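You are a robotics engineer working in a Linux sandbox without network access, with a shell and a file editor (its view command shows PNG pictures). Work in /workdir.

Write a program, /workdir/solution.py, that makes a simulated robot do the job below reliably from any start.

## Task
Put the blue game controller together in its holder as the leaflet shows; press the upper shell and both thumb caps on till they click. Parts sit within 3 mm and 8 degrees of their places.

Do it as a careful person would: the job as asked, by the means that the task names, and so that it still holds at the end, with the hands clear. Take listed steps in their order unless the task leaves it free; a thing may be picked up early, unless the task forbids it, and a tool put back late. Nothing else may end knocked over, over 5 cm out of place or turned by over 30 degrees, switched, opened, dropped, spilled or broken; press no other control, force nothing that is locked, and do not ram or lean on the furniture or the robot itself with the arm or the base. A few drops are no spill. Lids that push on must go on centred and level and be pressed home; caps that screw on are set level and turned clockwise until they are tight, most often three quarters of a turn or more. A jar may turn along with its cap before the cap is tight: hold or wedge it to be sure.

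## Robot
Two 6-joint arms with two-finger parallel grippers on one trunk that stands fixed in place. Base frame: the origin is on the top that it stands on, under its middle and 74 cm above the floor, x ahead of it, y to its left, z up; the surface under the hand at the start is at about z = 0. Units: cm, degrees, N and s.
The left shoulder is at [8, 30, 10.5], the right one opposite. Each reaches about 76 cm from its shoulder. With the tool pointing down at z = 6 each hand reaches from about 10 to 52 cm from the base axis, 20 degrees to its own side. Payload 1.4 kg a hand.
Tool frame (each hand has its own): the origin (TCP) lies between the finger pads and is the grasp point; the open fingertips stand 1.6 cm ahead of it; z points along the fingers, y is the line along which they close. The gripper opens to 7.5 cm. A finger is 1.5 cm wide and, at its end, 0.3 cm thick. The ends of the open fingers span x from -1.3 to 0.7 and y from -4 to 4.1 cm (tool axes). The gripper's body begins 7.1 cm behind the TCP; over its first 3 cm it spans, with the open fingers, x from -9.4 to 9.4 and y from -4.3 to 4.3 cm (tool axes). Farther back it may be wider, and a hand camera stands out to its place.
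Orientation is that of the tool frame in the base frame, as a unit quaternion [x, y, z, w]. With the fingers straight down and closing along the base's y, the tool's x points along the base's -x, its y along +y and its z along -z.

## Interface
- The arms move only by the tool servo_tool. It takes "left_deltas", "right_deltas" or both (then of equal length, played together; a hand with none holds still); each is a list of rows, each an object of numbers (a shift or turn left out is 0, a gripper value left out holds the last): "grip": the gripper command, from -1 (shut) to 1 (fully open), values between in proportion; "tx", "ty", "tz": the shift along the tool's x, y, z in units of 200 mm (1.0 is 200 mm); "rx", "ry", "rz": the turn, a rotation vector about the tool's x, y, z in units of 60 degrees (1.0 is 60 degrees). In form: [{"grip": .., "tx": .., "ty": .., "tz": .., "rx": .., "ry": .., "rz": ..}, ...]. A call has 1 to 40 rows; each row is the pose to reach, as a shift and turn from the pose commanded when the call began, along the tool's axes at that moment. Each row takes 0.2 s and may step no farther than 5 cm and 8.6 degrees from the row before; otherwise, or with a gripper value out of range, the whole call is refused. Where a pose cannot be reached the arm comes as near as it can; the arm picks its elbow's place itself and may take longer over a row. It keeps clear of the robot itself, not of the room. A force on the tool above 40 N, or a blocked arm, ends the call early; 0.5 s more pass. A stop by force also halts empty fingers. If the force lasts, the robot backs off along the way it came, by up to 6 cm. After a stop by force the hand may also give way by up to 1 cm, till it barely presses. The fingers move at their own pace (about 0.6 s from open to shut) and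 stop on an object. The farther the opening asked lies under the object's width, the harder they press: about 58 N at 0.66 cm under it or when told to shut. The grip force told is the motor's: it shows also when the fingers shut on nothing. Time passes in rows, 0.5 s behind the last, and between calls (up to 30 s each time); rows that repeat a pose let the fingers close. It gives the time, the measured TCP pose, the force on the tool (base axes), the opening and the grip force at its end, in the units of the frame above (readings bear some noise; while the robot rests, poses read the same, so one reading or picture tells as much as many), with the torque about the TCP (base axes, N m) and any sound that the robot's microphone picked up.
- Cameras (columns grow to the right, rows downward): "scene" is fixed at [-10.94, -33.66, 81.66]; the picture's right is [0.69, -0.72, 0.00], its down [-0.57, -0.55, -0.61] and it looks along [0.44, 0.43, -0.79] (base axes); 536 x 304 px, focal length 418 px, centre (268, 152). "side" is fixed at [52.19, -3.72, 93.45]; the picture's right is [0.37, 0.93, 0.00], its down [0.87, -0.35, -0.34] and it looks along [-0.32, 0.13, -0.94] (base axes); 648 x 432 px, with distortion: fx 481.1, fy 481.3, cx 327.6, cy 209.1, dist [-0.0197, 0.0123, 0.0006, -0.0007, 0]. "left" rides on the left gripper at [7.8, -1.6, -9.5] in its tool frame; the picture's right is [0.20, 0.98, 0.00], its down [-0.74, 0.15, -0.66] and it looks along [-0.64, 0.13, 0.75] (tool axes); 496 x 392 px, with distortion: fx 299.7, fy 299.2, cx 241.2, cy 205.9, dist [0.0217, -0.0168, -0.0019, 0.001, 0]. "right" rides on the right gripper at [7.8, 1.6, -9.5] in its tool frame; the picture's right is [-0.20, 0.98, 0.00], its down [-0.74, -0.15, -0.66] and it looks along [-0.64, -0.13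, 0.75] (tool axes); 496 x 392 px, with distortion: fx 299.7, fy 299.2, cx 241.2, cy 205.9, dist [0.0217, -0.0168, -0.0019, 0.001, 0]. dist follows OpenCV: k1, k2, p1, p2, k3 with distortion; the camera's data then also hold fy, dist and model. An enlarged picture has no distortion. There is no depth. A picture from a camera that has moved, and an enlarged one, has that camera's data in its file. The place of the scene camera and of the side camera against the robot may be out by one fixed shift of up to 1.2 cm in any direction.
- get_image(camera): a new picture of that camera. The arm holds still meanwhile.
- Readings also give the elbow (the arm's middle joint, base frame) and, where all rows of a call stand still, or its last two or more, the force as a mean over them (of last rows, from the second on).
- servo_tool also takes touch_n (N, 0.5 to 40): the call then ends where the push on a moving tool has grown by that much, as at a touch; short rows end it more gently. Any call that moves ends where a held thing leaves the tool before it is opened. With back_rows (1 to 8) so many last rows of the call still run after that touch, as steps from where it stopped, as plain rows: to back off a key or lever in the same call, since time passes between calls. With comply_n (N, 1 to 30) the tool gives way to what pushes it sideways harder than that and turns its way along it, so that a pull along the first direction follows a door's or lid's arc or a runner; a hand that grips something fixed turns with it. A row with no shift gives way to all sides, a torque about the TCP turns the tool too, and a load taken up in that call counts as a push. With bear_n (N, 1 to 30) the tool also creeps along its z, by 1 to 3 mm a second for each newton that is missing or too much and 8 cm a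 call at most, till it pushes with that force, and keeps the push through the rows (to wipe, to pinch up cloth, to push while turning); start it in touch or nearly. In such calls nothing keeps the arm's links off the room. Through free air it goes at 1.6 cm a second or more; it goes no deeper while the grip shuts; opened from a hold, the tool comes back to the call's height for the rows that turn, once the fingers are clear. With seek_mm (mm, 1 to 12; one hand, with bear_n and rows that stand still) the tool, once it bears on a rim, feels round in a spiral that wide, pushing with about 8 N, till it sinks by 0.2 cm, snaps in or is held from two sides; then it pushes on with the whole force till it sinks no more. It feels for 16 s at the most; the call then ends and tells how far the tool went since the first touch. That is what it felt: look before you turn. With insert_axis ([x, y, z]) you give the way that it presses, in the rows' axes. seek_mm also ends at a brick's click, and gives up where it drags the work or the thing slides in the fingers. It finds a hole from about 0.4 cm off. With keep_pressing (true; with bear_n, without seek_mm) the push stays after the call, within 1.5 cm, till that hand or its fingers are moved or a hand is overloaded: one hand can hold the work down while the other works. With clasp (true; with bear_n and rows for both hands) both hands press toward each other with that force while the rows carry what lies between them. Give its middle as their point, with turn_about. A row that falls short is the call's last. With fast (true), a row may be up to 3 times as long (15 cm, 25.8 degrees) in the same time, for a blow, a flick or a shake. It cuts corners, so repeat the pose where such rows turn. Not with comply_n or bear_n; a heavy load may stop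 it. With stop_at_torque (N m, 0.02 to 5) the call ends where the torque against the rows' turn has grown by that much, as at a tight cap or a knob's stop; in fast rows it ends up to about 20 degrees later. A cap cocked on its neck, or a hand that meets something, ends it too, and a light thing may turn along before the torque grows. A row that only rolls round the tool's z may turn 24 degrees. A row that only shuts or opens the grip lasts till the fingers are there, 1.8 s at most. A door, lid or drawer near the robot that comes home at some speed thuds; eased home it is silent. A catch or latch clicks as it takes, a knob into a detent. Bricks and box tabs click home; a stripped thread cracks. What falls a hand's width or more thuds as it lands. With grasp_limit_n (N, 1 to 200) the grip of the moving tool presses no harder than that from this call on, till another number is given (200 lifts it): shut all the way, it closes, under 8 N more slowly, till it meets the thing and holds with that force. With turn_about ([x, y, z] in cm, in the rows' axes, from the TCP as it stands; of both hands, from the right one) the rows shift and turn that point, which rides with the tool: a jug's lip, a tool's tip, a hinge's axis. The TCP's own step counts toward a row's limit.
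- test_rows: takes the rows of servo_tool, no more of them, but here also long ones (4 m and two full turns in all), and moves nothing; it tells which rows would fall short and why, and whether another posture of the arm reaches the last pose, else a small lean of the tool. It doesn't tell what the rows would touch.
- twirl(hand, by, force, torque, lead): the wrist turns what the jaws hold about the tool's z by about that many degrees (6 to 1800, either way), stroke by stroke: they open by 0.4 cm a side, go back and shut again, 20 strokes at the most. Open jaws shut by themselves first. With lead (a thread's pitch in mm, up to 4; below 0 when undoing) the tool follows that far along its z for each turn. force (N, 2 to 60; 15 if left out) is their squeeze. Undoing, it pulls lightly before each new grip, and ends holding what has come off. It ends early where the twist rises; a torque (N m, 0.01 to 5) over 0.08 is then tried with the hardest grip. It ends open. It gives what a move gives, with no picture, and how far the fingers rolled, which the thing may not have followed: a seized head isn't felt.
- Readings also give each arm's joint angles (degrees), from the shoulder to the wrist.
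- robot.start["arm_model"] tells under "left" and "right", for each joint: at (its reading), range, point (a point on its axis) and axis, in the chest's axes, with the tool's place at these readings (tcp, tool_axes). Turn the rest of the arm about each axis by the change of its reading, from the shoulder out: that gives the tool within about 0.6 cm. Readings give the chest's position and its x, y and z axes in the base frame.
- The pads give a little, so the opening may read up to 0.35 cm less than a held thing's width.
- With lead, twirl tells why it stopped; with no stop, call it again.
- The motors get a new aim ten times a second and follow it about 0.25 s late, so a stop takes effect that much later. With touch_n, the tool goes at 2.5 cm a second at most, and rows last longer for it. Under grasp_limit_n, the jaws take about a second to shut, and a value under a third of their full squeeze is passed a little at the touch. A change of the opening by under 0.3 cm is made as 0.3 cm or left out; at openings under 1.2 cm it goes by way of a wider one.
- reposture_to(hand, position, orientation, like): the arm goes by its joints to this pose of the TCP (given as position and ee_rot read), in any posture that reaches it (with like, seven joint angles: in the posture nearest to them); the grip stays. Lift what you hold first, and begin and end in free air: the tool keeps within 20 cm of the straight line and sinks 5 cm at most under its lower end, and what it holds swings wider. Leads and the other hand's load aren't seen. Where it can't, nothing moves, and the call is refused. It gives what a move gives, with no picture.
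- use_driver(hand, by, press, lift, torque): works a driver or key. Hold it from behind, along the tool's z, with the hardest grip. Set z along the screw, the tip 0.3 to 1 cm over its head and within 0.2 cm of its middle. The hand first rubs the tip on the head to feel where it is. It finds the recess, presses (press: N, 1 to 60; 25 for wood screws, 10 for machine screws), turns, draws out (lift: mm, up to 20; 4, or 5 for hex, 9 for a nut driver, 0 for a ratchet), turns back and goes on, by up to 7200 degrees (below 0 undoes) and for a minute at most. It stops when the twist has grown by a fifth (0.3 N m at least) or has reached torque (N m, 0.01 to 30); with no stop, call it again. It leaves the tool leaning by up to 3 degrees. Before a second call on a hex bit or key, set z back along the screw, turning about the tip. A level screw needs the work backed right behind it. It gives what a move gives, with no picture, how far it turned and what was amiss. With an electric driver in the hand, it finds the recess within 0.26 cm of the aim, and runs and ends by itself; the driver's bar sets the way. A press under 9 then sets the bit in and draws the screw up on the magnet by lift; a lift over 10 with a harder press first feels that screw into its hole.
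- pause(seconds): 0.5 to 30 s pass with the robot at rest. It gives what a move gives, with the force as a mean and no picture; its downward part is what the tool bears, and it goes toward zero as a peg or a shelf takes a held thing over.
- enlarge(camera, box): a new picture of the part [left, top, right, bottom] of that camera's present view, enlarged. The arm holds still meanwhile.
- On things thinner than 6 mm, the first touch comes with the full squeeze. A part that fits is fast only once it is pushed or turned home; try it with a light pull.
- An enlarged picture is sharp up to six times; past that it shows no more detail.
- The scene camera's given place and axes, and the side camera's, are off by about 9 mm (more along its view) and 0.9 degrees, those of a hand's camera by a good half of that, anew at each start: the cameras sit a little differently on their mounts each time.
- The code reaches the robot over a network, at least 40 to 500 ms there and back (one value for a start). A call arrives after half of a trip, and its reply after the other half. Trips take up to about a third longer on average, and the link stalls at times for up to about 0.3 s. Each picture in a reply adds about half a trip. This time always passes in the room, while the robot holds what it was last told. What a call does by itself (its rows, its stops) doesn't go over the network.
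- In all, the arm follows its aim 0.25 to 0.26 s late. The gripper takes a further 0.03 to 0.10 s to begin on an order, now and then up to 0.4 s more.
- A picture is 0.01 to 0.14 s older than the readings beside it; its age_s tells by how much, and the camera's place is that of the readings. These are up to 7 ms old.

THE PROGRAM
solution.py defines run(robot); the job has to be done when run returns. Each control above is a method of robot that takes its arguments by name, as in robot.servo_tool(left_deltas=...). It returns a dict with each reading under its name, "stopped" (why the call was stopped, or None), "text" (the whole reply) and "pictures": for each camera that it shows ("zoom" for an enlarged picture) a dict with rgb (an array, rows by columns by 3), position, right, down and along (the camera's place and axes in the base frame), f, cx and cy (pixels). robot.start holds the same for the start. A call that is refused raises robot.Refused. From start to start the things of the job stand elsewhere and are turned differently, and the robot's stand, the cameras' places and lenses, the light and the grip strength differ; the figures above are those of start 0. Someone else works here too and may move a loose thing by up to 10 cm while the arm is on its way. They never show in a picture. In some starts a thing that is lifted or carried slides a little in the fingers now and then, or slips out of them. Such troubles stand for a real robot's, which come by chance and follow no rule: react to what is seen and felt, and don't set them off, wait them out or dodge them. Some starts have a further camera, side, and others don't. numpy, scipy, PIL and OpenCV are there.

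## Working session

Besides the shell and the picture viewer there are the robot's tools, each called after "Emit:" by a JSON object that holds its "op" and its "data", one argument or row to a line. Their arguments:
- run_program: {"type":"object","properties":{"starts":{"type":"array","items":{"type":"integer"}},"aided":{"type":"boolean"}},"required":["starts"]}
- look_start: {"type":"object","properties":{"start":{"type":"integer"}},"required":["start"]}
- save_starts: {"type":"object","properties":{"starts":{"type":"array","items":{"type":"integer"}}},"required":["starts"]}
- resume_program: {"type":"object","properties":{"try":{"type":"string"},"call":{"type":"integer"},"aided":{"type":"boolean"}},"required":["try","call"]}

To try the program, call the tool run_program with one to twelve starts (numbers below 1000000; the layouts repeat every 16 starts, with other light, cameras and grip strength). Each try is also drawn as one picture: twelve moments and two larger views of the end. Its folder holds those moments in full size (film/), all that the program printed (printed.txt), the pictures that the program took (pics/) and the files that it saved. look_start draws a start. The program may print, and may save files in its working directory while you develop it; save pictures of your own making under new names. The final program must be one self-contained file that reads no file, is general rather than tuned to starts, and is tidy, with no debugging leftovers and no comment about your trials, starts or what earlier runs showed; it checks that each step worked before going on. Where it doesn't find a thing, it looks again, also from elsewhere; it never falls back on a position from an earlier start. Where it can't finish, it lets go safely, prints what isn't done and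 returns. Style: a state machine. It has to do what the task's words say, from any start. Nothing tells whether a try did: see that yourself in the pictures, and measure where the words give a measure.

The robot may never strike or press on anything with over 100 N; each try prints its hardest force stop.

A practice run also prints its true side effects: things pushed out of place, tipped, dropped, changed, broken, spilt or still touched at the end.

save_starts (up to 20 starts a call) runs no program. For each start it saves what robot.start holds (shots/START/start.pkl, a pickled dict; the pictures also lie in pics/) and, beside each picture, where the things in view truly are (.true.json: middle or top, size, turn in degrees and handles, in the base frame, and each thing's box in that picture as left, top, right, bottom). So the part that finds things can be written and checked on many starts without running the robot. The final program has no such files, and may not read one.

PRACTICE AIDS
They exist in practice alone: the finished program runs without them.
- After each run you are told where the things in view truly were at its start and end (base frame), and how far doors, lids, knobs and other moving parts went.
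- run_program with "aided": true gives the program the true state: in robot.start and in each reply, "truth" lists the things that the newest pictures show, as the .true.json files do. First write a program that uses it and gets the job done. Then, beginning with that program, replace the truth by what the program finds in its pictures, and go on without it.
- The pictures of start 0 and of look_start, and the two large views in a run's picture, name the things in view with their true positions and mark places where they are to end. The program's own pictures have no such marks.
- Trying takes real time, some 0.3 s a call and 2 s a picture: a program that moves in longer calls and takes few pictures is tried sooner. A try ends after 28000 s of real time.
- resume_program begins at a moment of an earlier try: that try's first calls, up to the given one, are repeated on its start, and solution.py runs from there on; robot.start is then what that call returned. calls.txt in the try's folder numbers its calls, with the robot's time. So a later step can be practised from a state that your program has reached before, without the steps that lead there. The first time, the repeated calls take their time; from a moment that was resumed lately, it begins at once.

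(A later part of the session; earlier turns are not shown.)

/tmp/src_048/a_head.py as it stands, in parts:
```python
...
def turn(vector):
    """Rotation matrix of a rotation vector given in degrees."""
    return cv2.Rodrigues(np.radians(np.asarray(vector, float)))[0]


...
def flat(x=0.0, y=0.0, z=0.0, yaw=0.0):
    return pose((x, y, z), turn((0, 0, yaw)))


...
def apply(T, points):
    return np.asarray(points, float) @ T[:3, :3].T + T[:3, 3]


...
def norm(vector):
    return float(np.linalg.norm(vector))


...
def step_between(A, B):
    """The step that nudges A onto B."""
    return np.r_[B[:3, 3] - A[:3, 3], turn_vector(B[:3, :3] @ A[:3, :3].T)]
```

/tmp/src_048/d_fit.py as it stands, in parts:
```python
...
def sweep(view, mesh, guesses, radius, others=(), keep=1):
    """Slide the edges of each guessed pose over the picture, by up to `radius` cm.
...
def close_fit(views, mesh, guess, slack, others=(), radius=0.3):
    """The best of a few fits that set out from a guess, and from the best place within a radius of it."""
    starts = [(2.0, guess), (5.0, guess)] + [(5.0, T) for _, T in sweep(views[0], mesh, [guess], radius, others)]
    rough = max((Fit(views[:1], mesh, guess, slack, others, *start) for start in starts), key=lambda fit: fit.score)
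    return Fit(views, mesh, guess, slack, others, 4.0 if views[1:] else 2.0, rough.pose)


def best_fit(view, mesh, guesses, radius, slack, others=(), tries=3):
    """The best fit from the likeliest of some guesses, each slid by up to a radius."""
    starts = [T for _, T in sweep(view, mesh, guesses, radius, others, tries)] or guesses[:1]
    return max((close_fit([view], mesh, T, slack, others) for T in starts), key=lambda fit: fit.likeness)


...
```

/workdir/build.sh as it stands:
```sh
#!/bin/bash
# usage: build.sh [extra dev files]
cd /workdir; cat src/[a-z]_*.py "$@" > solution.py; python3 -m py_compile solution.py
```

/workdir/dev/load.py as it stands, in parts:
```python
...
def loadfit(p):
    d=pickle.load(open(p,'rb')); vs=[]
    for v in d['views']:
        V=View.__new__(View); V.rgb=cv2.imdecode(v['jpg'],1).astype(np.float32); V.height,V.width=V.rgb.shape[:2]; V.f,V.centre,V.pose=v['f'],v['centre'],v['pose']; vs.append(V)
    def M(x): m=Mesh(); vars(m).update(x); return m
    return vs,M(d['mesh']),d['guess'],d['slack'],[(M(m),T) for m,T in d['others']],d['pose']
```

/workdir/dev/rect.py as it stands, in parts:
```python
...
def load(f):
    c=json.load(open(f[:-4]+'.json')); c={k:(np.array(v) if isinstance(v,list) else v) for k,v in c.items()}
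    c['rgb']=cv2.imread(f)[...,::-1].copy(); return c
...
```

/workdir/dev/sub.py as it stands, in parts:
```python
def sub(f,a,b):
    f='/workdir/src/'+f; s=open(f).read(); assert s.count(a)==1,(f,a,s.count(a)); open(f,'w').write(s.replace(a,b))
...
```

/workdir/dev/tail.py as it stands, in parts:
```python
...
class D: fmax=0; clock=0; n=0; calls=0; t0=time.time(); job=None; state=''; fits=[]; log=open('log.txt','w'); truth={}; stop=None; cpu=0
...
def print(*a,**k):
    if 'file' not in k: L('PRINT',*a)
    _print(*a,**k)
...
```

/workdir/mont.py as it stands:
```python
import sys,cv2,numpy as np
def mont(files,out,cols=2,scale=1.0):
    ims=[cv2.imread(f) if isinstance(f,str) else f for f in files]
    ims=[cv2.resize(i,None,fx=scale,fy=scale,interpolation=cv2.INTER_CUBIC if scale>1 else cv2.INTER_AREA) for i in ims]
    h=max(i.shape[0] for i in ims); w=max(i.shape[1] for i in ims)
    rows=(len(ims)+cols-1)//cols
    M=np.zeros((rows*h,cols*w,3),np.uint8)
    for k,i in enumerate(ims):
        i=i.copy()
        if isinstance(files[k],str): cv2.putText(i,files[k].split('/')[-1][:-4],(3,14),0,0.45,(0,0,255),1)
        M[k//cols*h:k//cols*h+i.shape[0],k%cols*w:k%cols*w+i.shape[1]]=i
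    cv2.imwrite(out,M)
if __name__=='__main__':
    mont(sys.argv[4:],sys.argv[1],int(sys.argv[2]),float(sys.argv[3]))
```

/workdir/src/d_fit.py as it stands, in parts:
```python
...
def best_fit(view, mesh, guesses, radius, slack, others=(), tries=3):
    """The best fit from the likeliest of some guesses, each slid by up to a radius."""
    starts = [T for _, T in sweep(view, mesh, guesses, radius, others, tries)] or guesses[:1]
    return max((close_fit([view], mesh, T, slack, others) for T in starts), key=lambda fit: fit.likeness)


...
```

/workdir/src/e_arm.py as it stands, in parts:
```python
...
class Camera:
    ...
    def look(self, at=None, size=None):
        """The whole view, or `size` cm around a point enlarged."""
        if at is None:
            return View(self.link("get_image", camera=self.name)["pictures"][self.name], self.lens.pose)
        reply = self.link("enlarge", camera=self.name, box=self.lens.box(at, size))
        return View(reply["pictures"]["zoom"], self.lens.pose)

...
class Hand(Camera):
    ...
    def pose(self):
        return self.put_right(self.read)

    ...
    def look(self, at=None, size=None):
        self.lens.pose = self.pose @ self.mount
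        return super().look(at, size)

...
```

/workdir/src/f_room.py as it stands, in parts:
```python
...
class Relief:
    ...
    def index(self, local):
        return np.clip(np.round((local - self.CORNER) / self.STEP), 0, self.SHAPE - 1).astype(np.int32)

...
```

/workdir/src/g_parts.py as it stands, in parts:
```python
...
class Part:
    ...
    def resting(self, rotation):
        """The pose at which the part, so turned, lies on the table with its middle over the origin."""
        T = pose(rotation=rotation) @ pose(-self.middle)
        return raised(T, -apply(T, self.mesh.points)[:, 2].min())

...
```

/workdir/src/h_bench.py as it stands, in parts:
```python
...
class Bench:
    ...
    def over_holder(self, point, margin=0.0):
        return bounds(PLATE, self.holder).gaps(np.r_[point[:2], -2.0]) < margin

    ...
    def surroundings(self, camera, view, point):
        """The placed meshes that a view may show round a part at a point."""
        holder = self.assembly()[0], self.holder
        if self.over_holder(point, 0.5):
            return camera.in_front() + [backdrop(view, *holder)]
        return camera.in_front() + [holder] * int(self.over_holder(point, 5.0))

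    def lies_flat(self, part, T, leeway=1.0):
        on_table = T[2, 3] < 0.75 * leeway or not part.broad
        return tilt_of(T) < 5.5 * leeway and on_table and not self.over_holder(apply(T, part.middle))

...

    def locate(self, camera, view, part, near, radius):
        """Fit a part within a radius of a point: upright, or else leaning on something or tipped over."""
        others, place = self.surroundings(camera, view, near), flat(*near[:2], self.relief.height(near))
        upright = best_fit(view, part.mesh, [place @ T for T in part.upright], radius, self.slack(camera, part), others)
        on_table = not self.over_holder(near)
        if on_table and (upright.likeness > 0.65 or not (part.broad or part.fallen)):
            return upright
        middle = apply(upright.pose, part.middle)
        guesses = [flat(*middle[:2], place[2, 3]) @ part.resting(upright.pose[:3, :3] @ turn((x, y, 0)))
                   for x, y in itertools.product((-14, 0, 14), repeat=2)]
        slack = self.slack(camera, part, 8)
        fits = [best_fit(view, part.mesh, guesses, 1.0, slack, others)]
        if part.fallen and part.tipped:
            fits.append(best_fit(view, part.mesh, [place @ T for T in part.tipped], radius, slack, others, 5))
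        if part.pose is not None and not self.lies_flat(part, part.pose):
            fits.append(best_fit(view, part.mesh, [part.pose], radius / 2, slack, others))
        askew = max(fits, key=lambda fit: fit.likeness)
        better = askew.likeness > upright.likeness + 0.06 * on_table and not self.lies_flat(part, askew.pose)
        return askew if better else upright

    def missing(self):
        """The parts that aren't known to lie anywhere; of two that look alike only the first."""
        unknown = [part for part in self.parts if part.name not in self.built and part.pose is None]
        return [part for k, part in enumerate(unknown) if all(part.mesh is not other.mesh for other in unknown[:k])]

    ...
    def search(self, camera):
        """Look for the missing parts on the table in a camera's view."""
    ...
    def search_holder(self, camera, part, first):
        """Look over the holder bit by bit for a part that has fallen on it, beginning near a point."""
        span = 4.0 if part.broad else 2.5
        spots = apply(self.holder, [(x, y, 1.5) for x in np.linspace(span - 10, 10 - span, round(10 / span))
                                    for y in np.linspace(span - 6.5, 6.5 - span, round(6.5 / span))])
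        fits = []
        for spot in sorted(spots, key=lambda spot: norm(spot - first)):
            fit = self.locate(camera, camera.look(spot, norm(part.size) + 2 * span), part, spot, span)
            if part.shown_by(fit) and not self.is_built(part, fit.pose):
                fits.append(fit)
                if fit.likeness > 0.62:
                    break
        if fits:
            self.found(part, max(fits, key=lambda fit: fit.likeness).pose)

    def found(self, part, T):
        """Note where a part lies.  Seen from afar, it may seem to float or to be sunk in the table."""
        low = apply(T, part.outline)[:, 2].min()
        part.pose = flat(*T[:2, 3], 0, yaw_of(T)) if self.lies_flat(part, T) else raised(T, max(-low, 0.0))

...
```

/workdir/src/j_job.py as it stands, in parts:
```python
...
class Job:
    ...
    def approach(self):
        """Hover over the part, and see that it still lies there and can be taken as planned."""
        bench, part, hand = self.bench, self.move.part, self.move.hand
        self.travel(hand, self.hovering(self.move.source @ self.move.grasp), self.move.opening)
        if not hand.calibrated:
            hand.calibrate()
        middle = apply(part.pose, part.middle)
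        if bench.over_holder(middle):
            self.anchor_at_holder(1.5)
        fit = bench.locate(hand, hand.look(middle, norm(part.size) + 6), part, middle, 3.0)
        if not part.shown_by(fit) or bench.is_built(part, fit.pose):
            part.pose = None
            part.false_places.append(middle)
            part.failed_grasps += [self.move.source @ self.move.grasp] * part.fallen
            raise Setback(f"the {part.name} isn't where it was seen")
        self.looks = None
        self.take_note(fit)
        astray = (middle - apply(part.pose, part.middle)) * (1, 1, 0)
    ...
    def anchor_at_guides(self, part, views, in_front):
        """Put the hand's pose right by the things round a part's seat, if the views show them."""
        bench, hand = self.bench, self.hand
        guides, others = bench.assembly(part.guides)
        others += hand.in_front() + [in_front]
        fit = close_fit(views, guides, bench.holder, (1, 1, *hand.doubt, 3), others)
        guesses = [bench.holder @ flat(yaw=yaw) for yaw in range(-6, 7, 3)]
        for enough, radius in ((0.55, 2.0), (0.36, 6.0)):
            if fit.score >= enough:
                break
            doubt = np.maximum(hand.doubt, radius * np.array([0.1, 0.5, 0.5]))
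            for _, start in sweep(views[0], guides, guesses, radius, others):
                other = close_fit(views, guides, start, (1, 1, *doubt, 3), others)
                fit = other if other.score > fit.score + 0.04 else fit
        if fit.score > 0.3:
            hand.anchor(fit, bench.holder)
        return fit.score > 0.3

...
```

```bash
cd /workdir; python3 mont.py /tmp/m.png 4 0.8 runs/048_start104/f/231_loc*.jpg runs/048_start104/f/307_loc*.jpg runs/052_start117/f/047_loc*.jpg runs/052_start119/f/043_loc*.jpg runs/052_start126/f/210_loc*.jpg runs/052_start126/f/229_loc*.jpg runs/048_start105/f/134_loc*.jpg runs/052_start127/f/049_loc*.jpg; grep -n -A12 "#43 " runs/052_start119/log.txt | cut -c1-170
```

```text
50:[46 260s]    #43 locate red motor score 0.01 n 131 at [15.84 -3.78 -0.  ] yaw 0.0 tilt 0.0 moved [-0.01 -0.08 -0.   -0.    0.    0.  ] left
51-[46 260s] PRINT red motor: the red motor isn't where it was seen
52-[46 260s] == recover red motor (t 0)
53-[46 260s] == plan red motor (t 0)
54-[46 260s] == search red motor (t 0)
55-[49 263s]    #45 locate red motor score 0.11 n 331 at [46.62 -7.43 -0.03] yaw 0.0 tilt 0.0 moved [-0.06  0.11 -0.03 -0.01  0.01  0.  ] left
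56-[49 264s]    #46 locate yellow motor score 0.13 n 308 at [46.87 -7.53 -0.16] yaw 0.0 tilt 0.0 moved [ 0.29 -0.05 -0.16 -0.01  0.    0.  ] left
57-[52 277s]    #48 sight_holder assembly score 0.70 n 360 at [35.78 11.79 -0.33] yaw -90.1 tilt 1.2 moved [ 0.11 -0.05 -0.33  0.02  1.17 -0.17] 
58-[53 279s]    #50 locate red motor score 0.63 n 305 at [12.63 -3.79  0.16] yaw 0.0 tilt 0.0 moved [-0.06  0.18  0.16  0.01 -0.04  0.  ] left
59-[53 279s]    #51 locate yellow motor score 0.39 n 300 at [12.61 -3.75  0.22] yaw 0.0 tilt 0.0 moved [-0.04  0.18  0.22  0.01 -0.02  0.  ] left
60-[53 280s] == plan red motor (t 0)
61-[53 280s]   move left red motor cost 1.4 (60, 1.98, [0.0, 0.0]) open 3.6 tool yaw 30 tilt 0 from [12.63 -3.79  0.  ] tilt 0 spot None  
62-[53 280s] == approach red motor (t 0)
```

View /tmp/m.png

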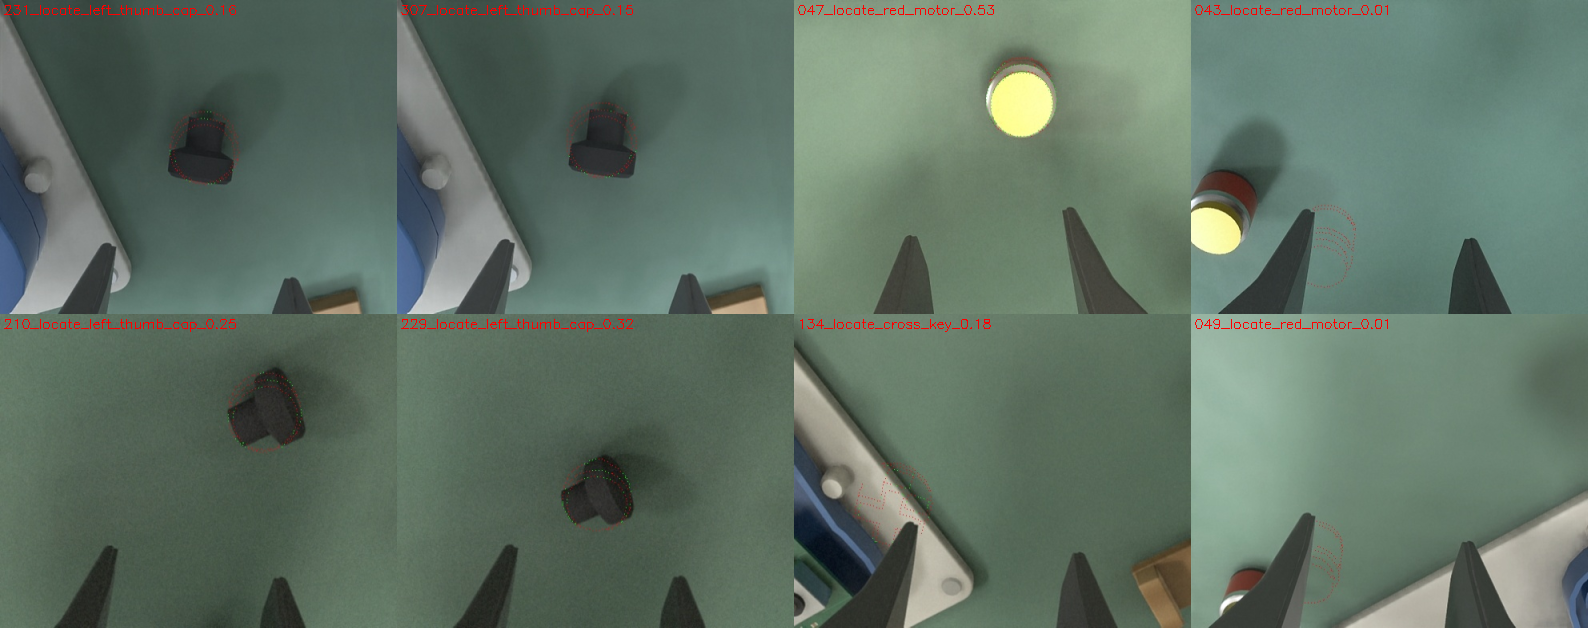

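```bash
cd /workdir; cp -r src /tmp/src_052; cat dev/sub.py; cat > /tmp/p1.py <<'EOF'
exec(open('/workdir/dev/sub.py').read())
s=open(B).read()
a=s.index('    def locate('); b=s.index('    def missing(')
new='''    def locate(self, camera, view, part, near, radius, anyhow=False):
        """Fit a part within a radius of a point: upright, or else leaning on something.  If it has
        fallen, or may lie `anyhow`, also tipped over."""
        others, height = self.surroundings(camera, view, near), self.relief.height(near)

        def fit(poses, point, reach, tilt=None, tries=3):
            guesses = [flat(*point[:2], height) @ T for T in poses]
            return best_fit(view, part.mesh, guesses, reach, self.slack(camera, part, tilt), others, tries)

        upright, askew = fit(part.upright, near, radius), []
        on_table = not self.over_holder(near)
        if on_table and upright.likeness > 0.65:
            return upright
        if part.broad or part.fallen or not on_table:
            leaning = [part.resting(upright.pose[:3, :3] @ turn((x, y, 0)))
                       for x, y in itertools.product((-14, 0, 14), repeat=2)]
            askew.append(fit(leaning, apply(upright.pose, part.middle), 1.0, 8))
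        if part.tipped and (part.fallen or anyhow):
            askew.append(fit(part.tipped, near, radius, 8, 5))
            upright = likest([upright, fit(part.upright, apply(askew[-1].pose, part.middle), 1.0)])
        if part.pose is not None and not self.lies_flat(part, part.pose):
            askew.append(best_fit(view, part.mesh, [part.pose], radius / 2, self.slack(camera, part, 8), others))
        best = likest(askew or [upright])
        better = best.likeness > upright.likeness + 0.06 * on_table and not self.lies_flat(part, best.pose)
        return best if better else upright

'''
open(B,'w').write(s[:a]+new+s[b:])
sub(F,'''    return max((close_fit([view], mesh, T, slack, others) for T in starts), key=lambda fit: fit.likeness)
''','''    return likest(close_fit([view], mesh, T, slack, others) for T in starts)


def likest(fits):
    return max(fits, key=lambda fit: fit.likeness)
''')
sub(B,'self.found(part, max(fits, key=lambda fit: fit.likeness).pose)','self.found(part, likest(fits).pose)')
sub(J,'fit = bench.locate(hand, hand.look(middle, norm(part.size) + 6), part, middle, 3.0)','fit = bench.locate(hand, hand.look(middle, norm(part.size) + 6), part, middle, 3.0, anyhow=True)')
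EOF
python3 /tmp/p1.py
cat > dev/t21.py <<'EOF'
exec(open('/workdir/dev/load.py').read())
for n in (239,254,313):
    f=glob.glob(f'runs/052_start122/f/{n}_anchor*.pkl')[0]
    vs,mesh,guess,slack,others,T=loadfit(f)
    print(n,slack,step_between(guess,T))
    for hs in ((0,),(-1,0,1),(-1.4,-0.7,0,0.7,1.4)):
        t=time.time()
        guesses=[guess@flat(z=z,yaw=yaw) for yaw in range(-6,7,3) for z in hs]
        doubt=np.maximum(slack[2:5],2*np.array([0.1,0.5,0.5]))
        for sc,start in sweep(vs[0],mesh,guesses,2.0,others,3):
            o=close_fit(vs,mesh,start,(1,1,*doubt,3),others)
            print('  ',hs,'sweep %.2f'%sc,step_between(guess,start)[[2,5]],'fit %.2f'%o.score,step_between(guess,o.pose),'%.1fs'%(time.time()-t))
EOF
python3 dev/t21.py
```

```text
def sub(f,a,b):
    f='/workdir/src/'+f; s=open(f).read(); assert s.count(a)==1,(f,a,s.count(a)); open(f,'w').write(s.replace(a,b))
A,M,C,F,E,R,G,B,P,J='a_head.py b_mesh.py c_models.py d_fit.py e_arm.py f_room.py g_parts.py h_bench.py i_plan.py j_job.py'.split()
239 (1, 1, np.float64(0.4), np.float64(1.2), np.float64(1.2), 3) [ 0.16  0.25  0.36  0.54 -0.36 -0.01]
   (0,) sweep 0.54 [-0.  3.] fit 0.60 [ 0.05 -0.25  1.37 -0.11  0.07  0.01] 0.5s
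   (0,) sweep 0.54 [-0.  0.] fit 0.44 [ 0.17  0.28  0.31  0.58 -0.4   0.  ] 0.9s
   (0,) sweep 0.47 [ 0. -3.] fit 0.51 [ 0.15 -0.37  0.75 -2.53 -0.8   0.13] 1.3s
   (-1, 0, 1) sweep 0.63 [1. 0.] fit 0.60 [ 0.05 -0.25  1.38 -0.12  0.07  0.  ] 0.7s
   (-1, 0, 1) sweep 0.59 [1. 3.] fit 0.60 [ 0.05 -0.25  1.38 -0.13  0.06  0.  ] 1.1s
   (-1, 0, 1) sweep 0.56 [-1.  3.] fit 0.51 [ 0.29 -1.06 -0.68  0.02 -0.27  0.19] 1.5s
   (-1.4, -0.7, 0, 0.7, 1.4) sweep 0.63 [1.4 0. ] fit 0.61 [ 0.05 -0.25  1.38 -0.09  0.06  0.  ] 0.9s
   (-1.4, -0.7, 0, 0.7, 1.4) sweep 0.60 [-1.4  3. ] fit 0.52 [ 0.35 -1.18 -1.1  -0.84 -0.55  0.21] 1.2s
   (-1.4, -0.7, 0, 0.7, 1.4) sweep 0.59 [1.4 3. ] fit 0.61 [ 0.05 -0.25  1.38 -0.09  0.06  0.01] 1.7s
254 (1, 1, np.float64(0.4), np.float64(1.2), np.float64(1.2), 3) [ 0.3   0.15  0.41  0.76 -0.41  0.04]
   (0,) sweep 0.55 [-0.  0.] fit 0.45 [ 0.29  0.12  0.41  1.23 -0.24  0.07] 0.5s
   (0,) sweep 0.54 [0. 3.] fit 0.60 [ 0.18 -0.28  1.34  0.01 -0.15 -0.03] 0.9s
   (0,) sweep 0.47 [-0.  6.] fit 0.60 [ 0.19 -0.28  1.34  0.   -0.16 -0.03] 1.3s
   (-1, 0, 1) sweep 0.65 [1. 0.] fit 0.60 [ 0.18 -0.28  1.34  0.   -0.16 -0.03] 0.7s
   (-1, 0, 1) sweep 0.58 [1. 3.] fit 0.60 [ 0.18 -0.29  1.34  0.03 -0.17 -0.03] 1.1s
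   (-1, 0, 1) sweep 0.56 [-1.  0.] fit 0.52 [ 0.43 -1.11 -0.81 -0.14 -0.22  0.06] 1.5s
   (-1.4, -0.7, 0, 0.7, 1.4) sweep 0.65 [1.4 0. ] fit 0.60 [ 0.18 -0.28  1.34 -0.01 -0.15 -0.03] 0.8s
   (-1.4, -0.7, 0, 0.7, 1.4) sweep 0.61 [0.7 0. ] fit 0.60 [ 0.18 -0.29  1.34  0.01 -0.16 -0.03] 1.2s
   (-1.4, -0.7, 0, 0.7, 1.4) sweep 0.60 [-1.4  3. ] fit 0.53 [ 0.48 -1.19 -1.06 -0.55 -0.46  0.11] 1.6s
313 (1, 1, np.float64(0.4), np.float64(1.2), np.float64(1.2), 3) [ 0.28 -0.16  0.46  1.83 -0.47 -0.02]
   (0,) sweep 0.59 [0. 0.] fit 0.49 [ 0.28 -0.14  0.48  1.24 -0.58 -0.06] 0.5s
   (0,) sweep 0.58 [0. 3.] fit 0.61 [ 0.21 -0.36  1.06  0.07 -0.    0.01] 0.9s
   (0,) sweep 0.52 [0. 6.] fit 0.60 [ 0.21 -0.36  1.06  0.07 -0.01  0.01] 1.3s
   (-1, 0, 1) sweep 0.67 [1. 0.] fit 0.60 [ 0.21 -0.36  1.07  0.06 -0.01  0.  ] 0.7s
   (-1, 0, 1) sweep 0.63 [1. 3.] fit 0.60 [ 0.21 -0.36  1.07  0.06  0.01  0.01] 1.1s
   (-1, 0, 1) sweep 0.61 [-1.  0.] fit 0.50 [ 0.46 -1.11 -0.87  0.15 -0.54  0.21] 1.5s
   (-1.4, -0.7, 0, 0.7, 1.4) sweep 0.68 [0.7 0. ] fit 0.60 [ 0.21 -0.36  1.07  0.05 -0.    0.01] 0.9s
   (-1.4, -0.7, 0, 0.7, 1.4) sweep 0.65 [1.4 0. ] fit 0.60 [ 0.21 -0.36  1.07  0.07 -0.01  0.01] 1.4s
   (-1.4, -0.7, 0, 0.7, 1.4) sweep 0.62 [0.7 3. ] fit 0.60 [ 0.21 -0.36  1.06  0.06 -0.    0.01] 1.8sTraceback (most recent call last):
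  File "/tmp/p1.py", line 2, in <module>
    s=open(B).read()
      ~~~~^^^
FileNotFoundError: [Errno 2] No such file or directory: 'h_bench.py'
```

```bash
cd /workdir; sed -i "s#^s=open(B).read()#s=open('/workdir/src/'+B).read()#; s#^open(B,'w')#open('/workdir/src/'+B,'w')#" /tmp/p1.py; python3 /tmp/p1.py; python3 - <<'EOF'
import glob,re,collections,numpy as np
S=collections.defaultdict(list)
for run in sorted(glob.glob('runs/039_*')+glob.glob('runs/048_*')+glob.glob('runs/052_*')):
    st='';prev=False
    for l in open(run+'/log.txt'):
        m=re.search(r'== (\w+) (.*) \(t',l)
        if m: st,pt=m.groups()
        m=re.search(r'#(\d+) anchor_at_guides assembly score ([\d.]+)',l)
        if m and not prev: S[('held' if st in('carry','insert') else 'empty',pt.replace('left ','').replace('right ',''))].append(float(m.group(2)))
        prev=bool(m)
for k in sorted(S): x=np.array(S[k]); print(k,len(x),np.round(np.quantile(x,[0,.05,.25,.5,.9]),2),'<.55: %d'%(x<.55).sum())
EOF
```

```text
('empty', 'battery') 24 [0.6  0.61 0.66 0.69 0.71] <.55: 0
('empty', 'board') 24 [0.71 0.71 0.73 0.74 0.76] <.55: 0
('empty', 'cross key') 29 [0.62 0.65 0.68 0.71 0.73] <.55: 0
('empty', 'key row') 24 [0.7  0.71 0.73 0.75 0.77] <.55: 0
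('empty', 'lower shell') 6 [0.81 0.81 0.81 0.82 0.84] <.55: 0
('empty', 'red motor') 24 [0.65 0.65 0.67 0.68 0.7 ] <.55: 0
('empty', 'thumb cap') 142 [0.39 0.55 0.7  0.76 0.81] <.55: 7
('empty', 'upper shell') 72 [0.45 0.53 0.64 0.68 0.78] <.55: 7
('empty', 'yellow motor') 24 [0.63 0.63 0.65 0.66 0.72] <.55: 0
('held', 'battery') 123 [0.14 0.61 0.64 0.71 0.76] <.55: 2
('held', 'board') 126 [0.54 0.61 0.71 0.72 0.75] <.55: 1
('held', 'cross key') 125 [0.19 0.63 0.66 0.68 0.7 ] <.55: 2
('held', 'key row') 141 [0.26 0.65 0.71 0.73 0.78] <.55: 4
('held', 'lower shell') 15 [0.56 0.57 0.66 0.77 0.81] <.55: 0
('held', 'red motor') 146 [0.16 0.64 0.66 0.68 0.71] <.55: 2
('held', 'thumb cap') 282 [0.51 0.57 0.67 0.7  0.75] <.55: 5
('held', 'upper shell') 118 [0.5  0.6  0.63 0.67 0.73] <.55: 1
('held', 'yellow motor') 135 [0.41 0.65 0.66 0.68 0.74] <.55: 1
```

```bash
cd /workdir; cat > /tmp/p2.py <<'EOF'
exec(open('/workdir/dev/sub.py').read())
sub(J,'''        guesses = [bench.holder @ flat(yaw=yaw) for yaw in range(-6, 7, 3)]
        for enough, radius in ((0.55, 2.0), (0.36, 6.0)):
            if fit.score >= enough:
                break
            doubt = np.maximum(hand.doubt, radius * np.array([0.1, 0.5, 0.5]))
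            for _, start in sweep(views[0], guides, guesses, radius, others):
                other = close_fit(views, guides, start, (1, 1, *doubt, 3), others)
                fit = other if other.score > fit.score + 0.04 else fit
''','''        for enough, radius, heights in ((0.55, 2.0, [0]), (0.36, 6.0, [0]), (0.53, 2.0, [-1, 1])):
            if fit.score < enough:
                guesses = [bench.holder @ flat(z=z, yaw=yaw) for z in heights for yaw in range(-6, 7, 3)]
                doubt = np.maximum(hand.doubt, radius * np.array([0.1, 0.5, 0.5]))
                for _, start in sweep(views[0], guides, guesses, radius, others):
                    other = close_fit(views, guides, start, (1, 1, *doubt, 3), others)
                    fit = other if other.score > fit.score + 0.04 * len(heights) else fit
''')
EOF
python3 /tmp/p2.py; cat /tmp/res.py; ls runs/052_start122/ck | sed -n '60,100p' | tr '\n' ' '; grep -n "isn't where\|slipped" runs/052_start126/log.txt
```

```text
R_='/workdir/runs/044_start'
RESUME=[('/workdir/runs/048_start104',508),(R_+'17',532,'review'),(R_+'54',464,'review')]
def _stop(s,n):
    if n in ('recover','give_up') and s.bench.holder is not None and s.part.setbacks<8:
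        post(s); os.rename('post.jpg','post%04d.jpg'%D.calls)
    return s.part.setbacks>8
D.stop=_stop
0391.pkl 0394.pkl 0414.pkl 0417.pkl 0420.pkl 0443.pkl 0448.pkl 0453.pkl 0463.pkl 0466.pkl 0470.pkl 0472.pkl 0483.pkl 0488.pkl 0493.pkl 0500.pkl 0503.pkl 0507.pkl 0509.pkl 0518.pkl 0523.pkl 0528.pkl 0535.pkl 0538.pkl 0542.pkl 0544.pkl 0555.pkl 0560.pkl 0566.pkl 0575.pkl 0578.pkl 0579.pkl 0580.pkl 0586.pkl 0591.pkl 0597.pkl 0607.pkl 0610.pkl 0620.pkl 0625.pkl 0635.pkl 312:[401 795s] PRINT upper shell: slipped out of the fingers
367:[474 961s] PRINT left thumb cap: the left thumb cap isn't where it was seen
388:[494 993s] PRINT left thumb cap: the left thumb cap isn't where it was seen
```

```bash
cd /workdir; sed -n '296,345p' runs/052_start126/log.txt | cut -c1-175; sed -n '360,372p' runs/052_start126/log.txt | cut -c1-175; grep "found" runs/052_start126/log.txt | head -12
```

```text
[379 769s] == plan upper shell (t 361)
[379 769s]   move left upper shell cost 1.2 (0, 5.59, [0.0, 1.8]) open 7.2 tool yaw 0 tilt 0 from [ 17.47 -10.01   0.  ] tilt 0 spot None  
[379 769s] == approach upper shell (t 361)
[384 776s]    #176 locate upper shell score 0.82 n 285 at [17.81 -9.84  0.34] yaw -0.1 tilt 0.2 moved [-0.14  0.09  0.34  0.03  0.19 -0.13] left
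[385 777s]   move left upper shell cost -1.3 (0, 5.59, [0.0, 1.8]) open 7.2 tool yaw -0 tilt 0 from [17.66 -9.93  0.  ] tilt 0 spot None  AT
[386 781s] == come_down upper shell (t 0)
[388 782s]    #178 come_down upper shell score 0.82 n 332 at [17.69 -9.95  0.  ] yaw -0.3 tilt 0.1 moved [ 0.04 -0.02  0.    0.04 -0.11 -0.13] 
[390 783s]    #179 come_down upper shell score 0.81 n 328 at [ 17.56 -10.01   0.04] yaw -0.3 tilt 0.1 moved [-0.12 -0.05  0.04 -0.06  0.12 -0.04] 
[392 785s]    #180 come_down upper shell score 0.78 n 348 at [17.56 -9.98 -0.05] yaw -0.3 tilt 0.1 moved [-0.01  0.02 -0.05 -0.1  -0.11 -0.02] 
[396 787s] == grasp upper shell (t 377)
[398 789s]    #181 fit_held upper shell score 0.76 n 337 at [17.51 -9.89  0.04] yaw -0.4 tilt 0.0 moved [-0.05  0.    0.05 -0.11 -0.03 -0.18] 
[399 792s] == carry upper shell (t 380)
[400 794s]   STOP stopped in row 6 (left hand): the held thing left the tool; the commanded pose is now the measured one
[400 794s]   SAYS ['stopped in row 6 (left hand): the held thing left the tool; the commanded pose is now the measured one']
[400 794s] PRINT upper shell: stopped in row 6 (left hand): the held thing left the tool; the commanded pose is now the measured one
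[400 794s] == recover upper shell (t 383)
[401 795s] PRINT upper shell: slipped out of the fingers
[401 795s] == plan upper shell (t 384)
[401 795s] == search upper shell (t 384)
[403 801s]    #182 sight_holder assembly score 0.61 n 613 at [36.82 17.14 -0.08] yaw -90.2 tilt 0.6 moved [ 0.28  0.03 -0.08 -0.54  0.15 -2.88] 
[404 804s]    #184 locate upper shell score 0.77 n 303 at [24.18  0.12 -0.06] yaw -22.0 tilt 2.6 moved [ -0.51   0.31  -0.06   2.39  -0.92 -14.53] left
[404 804s] == plan upper shell (t 0)
[404 805s]   move left upper shell cost -0.3 (0, 5.59, [0.0, 1.8]) open 7.2 tool yaw -22 tilt 0 from [24.18  0.12  0.  ] tilt 0 spot None  AT
[404 805s] == approach upper shell (t 0)
[407 808s]    #186 locate upper shell score 0.81 n 273 at [24.12  0.14 -0.04] yaw -22.3 tilt 2.3 moved [-0.06  0.02 -0.04  1.95 -1.3   0.22] left
[408 810s]   move left upper shell cost -1.8 (0, 5.59, [0.0, 1.8]) open 7.2 tool yaw -22 tilt 0 from [24.06 -0.01 -0.  ] tilt 0 spot None  AT
[409 810s] == come_down upper shell (t 0)
[411 811s]    #188 come_down upper shell score 0.81 n 331 at [24.14  0.05 -0.04] yaw -22.1 tilt 0.9 moved [ 0.08  0.05 -0.04  0.89 -0.13  0.14] 
[413 812s]    #189 come_down upper shell score 0.80 n 330 at [24.17  0.04  0.05] yaw -22.1 tilt 0.2 moved [ 0.04  0.1   0.05  0.08  0.18 -0.01] 
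[415 814s]    #190 come_down upper shell score 0.77 n 351 at [24.15  0.06 -0.01] yaw -22.3 tilt 0.3 moved [-0.03  0.02 -0.01 -0.18  0.18 -0.1 ] 
[418 815s] == grasp upper shell (t 397)
[420 817s]    #191 fit_held upper shell score 0.78 n 324 at [24.12  0.07  0.03] yaw -22.0 tilt 0.1 moved [-0.03  0.01  0.03  0.04 -0.09  0.33] 
[421 820s] == carry upper shell (t 401)
[425 826s]    #192 fit_held upper shell score 0.55 n 771 at [36.57 17.29  6.12] yaw -90.4 tilt 0.4 moved [ 0.01 -0.05 -0.04 -0.1  -0.    0.05] 
[425 829s]    #193 anchor_at_guides assembly score 0.67 n 293 at [36.79 16.96 -0.44] yaw -90.4 tilt 2.5 moved [ 0.13 -0.39 -0.44 -2.44  0.63 -0.14] 
[425 829s]   miss [-0.3   0.06  4.76  2.13 -0.42 -0.04] F [-0.8 -0.4 -1.2] grip [ 0.05  0.01 -0.08  0.07 -0.29  0.37] err [-0.51 -0.17  0.15 -0.33 -2.13  3.5 ]
[425 829s] == insert upper shell (t 0)
[429 838s]    #194 fit_held upper shell score 0.63 n 782 at [36.65 17.39  2.71] yaw -90.3 tilt 0.1 moved [ 0.01 -0.02 -0.02 -0.06 -0.02 -0.  ] 
[429 844s]    #195 anchor_at_guides assembly score 0.65 n 351 at [36.68 17.24  0.01] yaw -90.2 tilt 0.5 moved [ 0.02 -0.11  0.01 -0.24 -0.49  0.03] 
[429 844s]   miss [-0.02  0.14  0.9   0.14  0.54 -0.02] F [ 0.5 -1.2  1.7] grip [ 0.07  0.01 -0.1   0.09 -0.36  0.37] err [-0.53 -0.09  0.13 -0.33 -1.58  3.47]
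[432 852s]    #196 fit_held upper shell score 0.63 n 791 at [36.64 17.37  2.53] yaw -90.3 tilt 0.5 moved [-0.   -0.    0.01 -0.06  0.2  -0.02] 
[432 858s]    #197 anchor_at_guides assembly score 0.67 n 352 at [36.61 17.26  0.02] yaw -90.3 tilt 0.2 moved [-0.05 -0.09  0.02  0.16 -0.01 -0.05] 
[432 858s]   miss [0.03 0.12 0.69 0.01 0.51 0.  ] F [ 0.8 -0.2 -1. ] grip [ 0.07  0.01 -0.09 -0.11 -0.42  0.34] err [-0.54  0.02  0.1  -0.47 -1.65  3.52]
[435 864s]    #198 fit_held upper shell score 0.63 n 791 at [36.65 17.43  2.5 ] yaw -90.3 tilt 0.4 moved [ 0.    0.   -0.    0.03 -0.09  0.01] 
[435 869s]    #199 anchor_at_guides assembly score 0.67 n 342 at [36.64 17.29  0.01] yaw -90.3 tilt 0.1 moved [-0.02 -0.06  0.01 -0.05  0.08  0.02] 
[435 869s]   miss [ 0.    0.14  0.68 -0.07  0.33 -0.01] F [ 2.  -1.  -0.5] grip [ 0.07  0.01 -0.1  -0.02 -0.38  0.35] err [-0.55  0.07  0.1  -0.39 -1.7   3.5 ]
[438 875s]    #200 fit_held upper shell score 0.62 n 792 at [36.63 17.43  2.5 ] yaw -90.3 tilt 0.2 moved [ 0.   -0.   -0.    0.01 -0.05 -0.  ] 
[438 881s]    #201 anchor_at_guides assembly score 0.67 n 356 at [36.66 17.33 -0.  ] yaw -90.3 tilt 0.1 moved [ 0.   -0.02 -0.    0.03 -0.07 -0.05] 
[438 881s]   miss [-0.03  0.11  0.69 -0.01  0.28  0.04] F [ 0.7  0.  -1.2] grip [ 0.07  0.01 -0.1   0.03 -0.37  0.35] err [-0.56  0.09  0.1  -0.45 -1.65  3.55]
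[442 889s]    #202 fit_held upper shell score 0.65 n 632 at [36.74 17.36  1.89] yaw -90.3 tilt 0.2 moved [-0.01  0.02  0.03 -0.03  0.66 -0.05] 
[471 957s]    #209 examine upper shell score 0.79 n 312 at [36.69 17.35  1.77] yaw -89.8 tilt 0.9 moved [ 0.03  0.01 -0.04  0.85 -0.33  0.48] 
[471 957s]   reckoned off [ 0.02 -0.   -0.04] shift [-0. -0.  0.]
[471 957s] == next_part upper shell (t 0)
[471 957s] == plan left thumb cap (t 0)
[471 958s]   move left left thumb cap cost 0.0 (90, 2.0, [0.0, 0.0]) open 3.6 tool yaw -60 tilt 0 from [24.63  0.68  0.  ] tilt 0 spot None  
[471 958s] == approach left thumb cap (t 0)
[474 961s]    #210 locate left thumb cap score 0.25 n 171 at [24.83  3.23 -0.35] yaw 0.0 tilt 0.0 moved [ 0.07 -0.04 -0.35 -0.   -0.    0.  ] left
[474 961s] PRINT left thumb cap: the left thumb cap isn't where it was seen
[474 961s] == recover left thumb cap (t 0)
[474 961s] == plan left thumb cap (t 0)
[474 961s] == search left thumb cap (t 0)
[477 963s]    #212 locate left thumb cap score 0.25 n 241 at [24.87  3.31 -0.28] yaw 0.0 tilt 0.0 moved [ 0.1  -0.07 -0.28  0.   -0.    0.  ] left
[478 965s]    #213 locate left thumb cap score 0.30 n 171 at [ 33.36 -20.12  -0.2 ] yaw -0.0 tilt 0.0 moved [ 0.   -0.23 -0.2   0.    0.01 -0.  ] left
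[39 221s]   found lower shell None
[39 221s]   found red motor (array([23.79,  7.54,  0.  ]), 0)
[39 221s]   found yellow motor (array([28.53, 34.27,  0.  ]), 0)
[39 221s]   found battery (array([17.74, 17.94,  0.  ]), 95)
[39 221s]   found board (array([37.76, 31.13,  0.  ]), 180)
[39 221s]   found key row (array([45.61,  7.76,  0.  ]), 1)
[39 221s]   found cross key (array([14.93,  1.74,  0.  ]), 35)
[39 221s]   found upper shell (array([39.19, -7.66,  0.  ]), 90)
[39 221s]   found left thumb cap (array([24.63,  0.68,  0.  ]), 0)
[39 221s]   found right thumb cap (array([30.05, -4.68,  0.  ]), 0)
```

```bash
cd /workdir; cat > /tmp/res.py <<'EOF'
R_='/workdir/runs/052_start'
RESUME=[(R_+'122',555,'review'),(R_+'126',471,'approach')]
def _stop(s,n):
    return s.part.setbacks>12
D.stop=_stop
EOF
./build.sh dev/tail.py /tmp/res.py; python3 -c "import ast;ast.parse(open('solution.py').read())"; ls runs/052_start126/ck/0471.pkl runs/052_start122/ck/0555.pkl
```

```text
runs/052_start122/ck/0555.pkl
runs/052_start126/ck/0471.pkl
```

Emit:
{"op": "resume_program", "data": {
  "try": "052_start122",
  "call": 555
}}

```text
start 122: the program ran to its end; ended at 807 s after 230 calls; force stops 0; side effects: none; picture: runs/053_start122/film.png
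truly, at the start (base frame, cm): red rumble motor middle [18.4, -0.4, 1.2], turned 168.0 degrees; yellow rumble motor middle [41.9, 26.0, 1.2], turned 65.0 degrees; battery pack middle [16.9, 14.2, 0.6], turned -94.0 degrees; controller board middle [54.5, 40.7, 1.1], turned 159.0 degrees; cross key middle [25.1, -4.7, 0.9], turned 128.0 degrees; orange key row middle [44.7, 4.5, 0.9], turned -128.0 degrees; upper controller shell middle [35.8, -9.6, 1.0], turned -99.0 degrees; thumb cap middle [20.7, 21.2, 0.9], turned 47.0 degrees; thumb cap middle [45.7, -1.4, 0.9], turned 115.0 degrees; key switch middle [32.8, -30.5, 0.8], turned -90.0 degrees; keypad board middle [47.0, -35.0, 2.4], turned -90.0 degrees; key switch middle [33.2, -35.5, 0.8], turned -90.0 degrees; long board rest middle [47.0, -35.0, 0.7], turned -90.0 degrees; small board rest middle [49.5, 33.1, 0.7], turned -89.0 degrees; key switch middle [27.0, -25.5, 0.8], turned -90.0 degrees; lower controller shell middle [36.8, 12.0, 1.7], turned -90.0 degrees
truly, at the end (base frame, cm): red rumble motor middle [34.3, 18.0, 2.1], turned -157.0 degrees; yellow rumble motor middle [34.4, 6.2, 2.1], turned 37.0 degrees; battery pack middle [38.5, 12.1, 1.5], turned -89.0 degrees; controller board middle [38.5, 12.0, 3.2], turned -91.0 degrees; cross key middle [37.7, 12.1, 3.2], turned 180.0 degrees; orange key row middle [39.9, 12.0, 3.2], turned -90.0 degrees; upper controller shell middle [36.8, 12.0, 2.8], turned -90.0 degrees; thumb cap middle [38.5, 7.0, 4.3], turned 62.0 degrees; thumb cap middle [38.6, 17.0, 4.3], turned -41.0 degrees; keypad board middle [47.0, -35.0, 2.4], turned -90.0 degrees; small board rest middle [49.5, 33.1, 0.7], turned -89.0 degrees; long board rest middle [47.0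, -35.0, 0.7], turned -90.0 degrees; key switch middle [33.2, -35.5, 0.8], turned -90.0 degrees; key switch middle [27.0, -25.5, 0.8], turned -90.0 degrees; lower controller shell middle [36.8, 12.0, 1.7], turned -90.0 degrees; keypad case middle [36.2, -50.0, 1.0], turned -90.0 degrees
left thumb cap: stopped in row 7 (left hand): the arm was blocked (forearm on something outside); the commanded pose is now the measured one
left thumb cap: stopped in row 6 (left hand): the held thing left the tool; the commanded pose is now the measured one
left thumb cap: slipped out of the fingers
the controller is assembled
```

Emit:
{"op": "resume_program", "data": {
  "try": "052_start126",
  "call": 471
}}

```text
start 126: the program ran to its end; ended at 636 s after 157 calls; force stops 0; side effects: none; picture: runs/054_start126/film.png
truly, at the start (base frame, cm): red rumble motor middle [23.6, 7.5, 1.2], turned 67.0 degrees; yellow rumble motor middle [28.5, 33.9, 1.2], turned -85.0 degrees; battery pack middle [17.2, 17.7, 0.6], turned -85.0 degrees; controller board middle [37.7, 30.8, 1.1], turned -180.0 degrees; cross key middle [14.5, 1.6, 0.9], turned -145.0 degrees; orange key row middle [45.6, 7.5, 0.9], turned 1.0 degrees; upper controller shell middle [38.6, -7.8, 1.0], turned 89.0 degrees; thumb cap middle [29.3, -4.7, 0.9], turned 112.0 degrees; thumb cap middle [23.9, 0.6, 0.9], turned -120.0 degrees; keypad board middle [47.0, -30.0, 2.4], turned -90.0 degrees; long board rest middle [47.0, -30.0, 0.7], turned -90.0 degrees; small board rest middle [46.5, 36.0, 0.7], turned -90.0 degrees; lower controller shell middle [36.8, 17.0, 1.7], turned -90.0 degrees; key switch middle [27.4, -25.5, 0.8], turned -90.0 degrees; keypad case middle [36.2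, -45.0, 1.0], turned -90.0 degrees; key switch middle [27.0, -20.5, 0.8], turned -90.0 degrees
truly, at the end (base frame, cm): red rumble motor middle [34.3, 22.9, 2.1], turned 111.0 degrees; yellow rumble motor middle [34.3, 11.1, 2.1], turned -113.0 degrees; battery pack middle [38.5, 17.1, 1.5], turned -90.0 degrees; controller board middle [38.5, 17.0, 3.2], turned -90.0 degrees; cross key middle [37.7, 17.0, 3.2], turned -90.0 degrees; orange key row middle [39.9, 17.0, 3.2], turned -90.0 degrees; upper controller shell middle [36.8, 17.0, 2.8], turned -90.0 degrees; thumb cap middle [38.4, 12.0, 4.3], turned -144.0 degrees; thumb cap middle [38.5, 22.0, 4.3], turned -116.0 degrees; keypad board middle [47.0, -30.0, 2.4], turned -90.0 degrees; long board rest middle [47.0, -30.0, 0.7], turned -90.0 degrees; small board rest middle [46.5, 36.0, 0.7], turned -90.0 degrees; lower controller shell middle [36.8, 17.0, 1.7], turned -90.0 degrees; key switch middle [27.4, -25.5, 0.8], turned -90.0 degrees; key switch middle [27.0, -20.5, 0.8], turned -90.0 degrees; keypad case middle [36.2, -45.0, 1.0], turned -90.0 degrees
the controller is assembled
```

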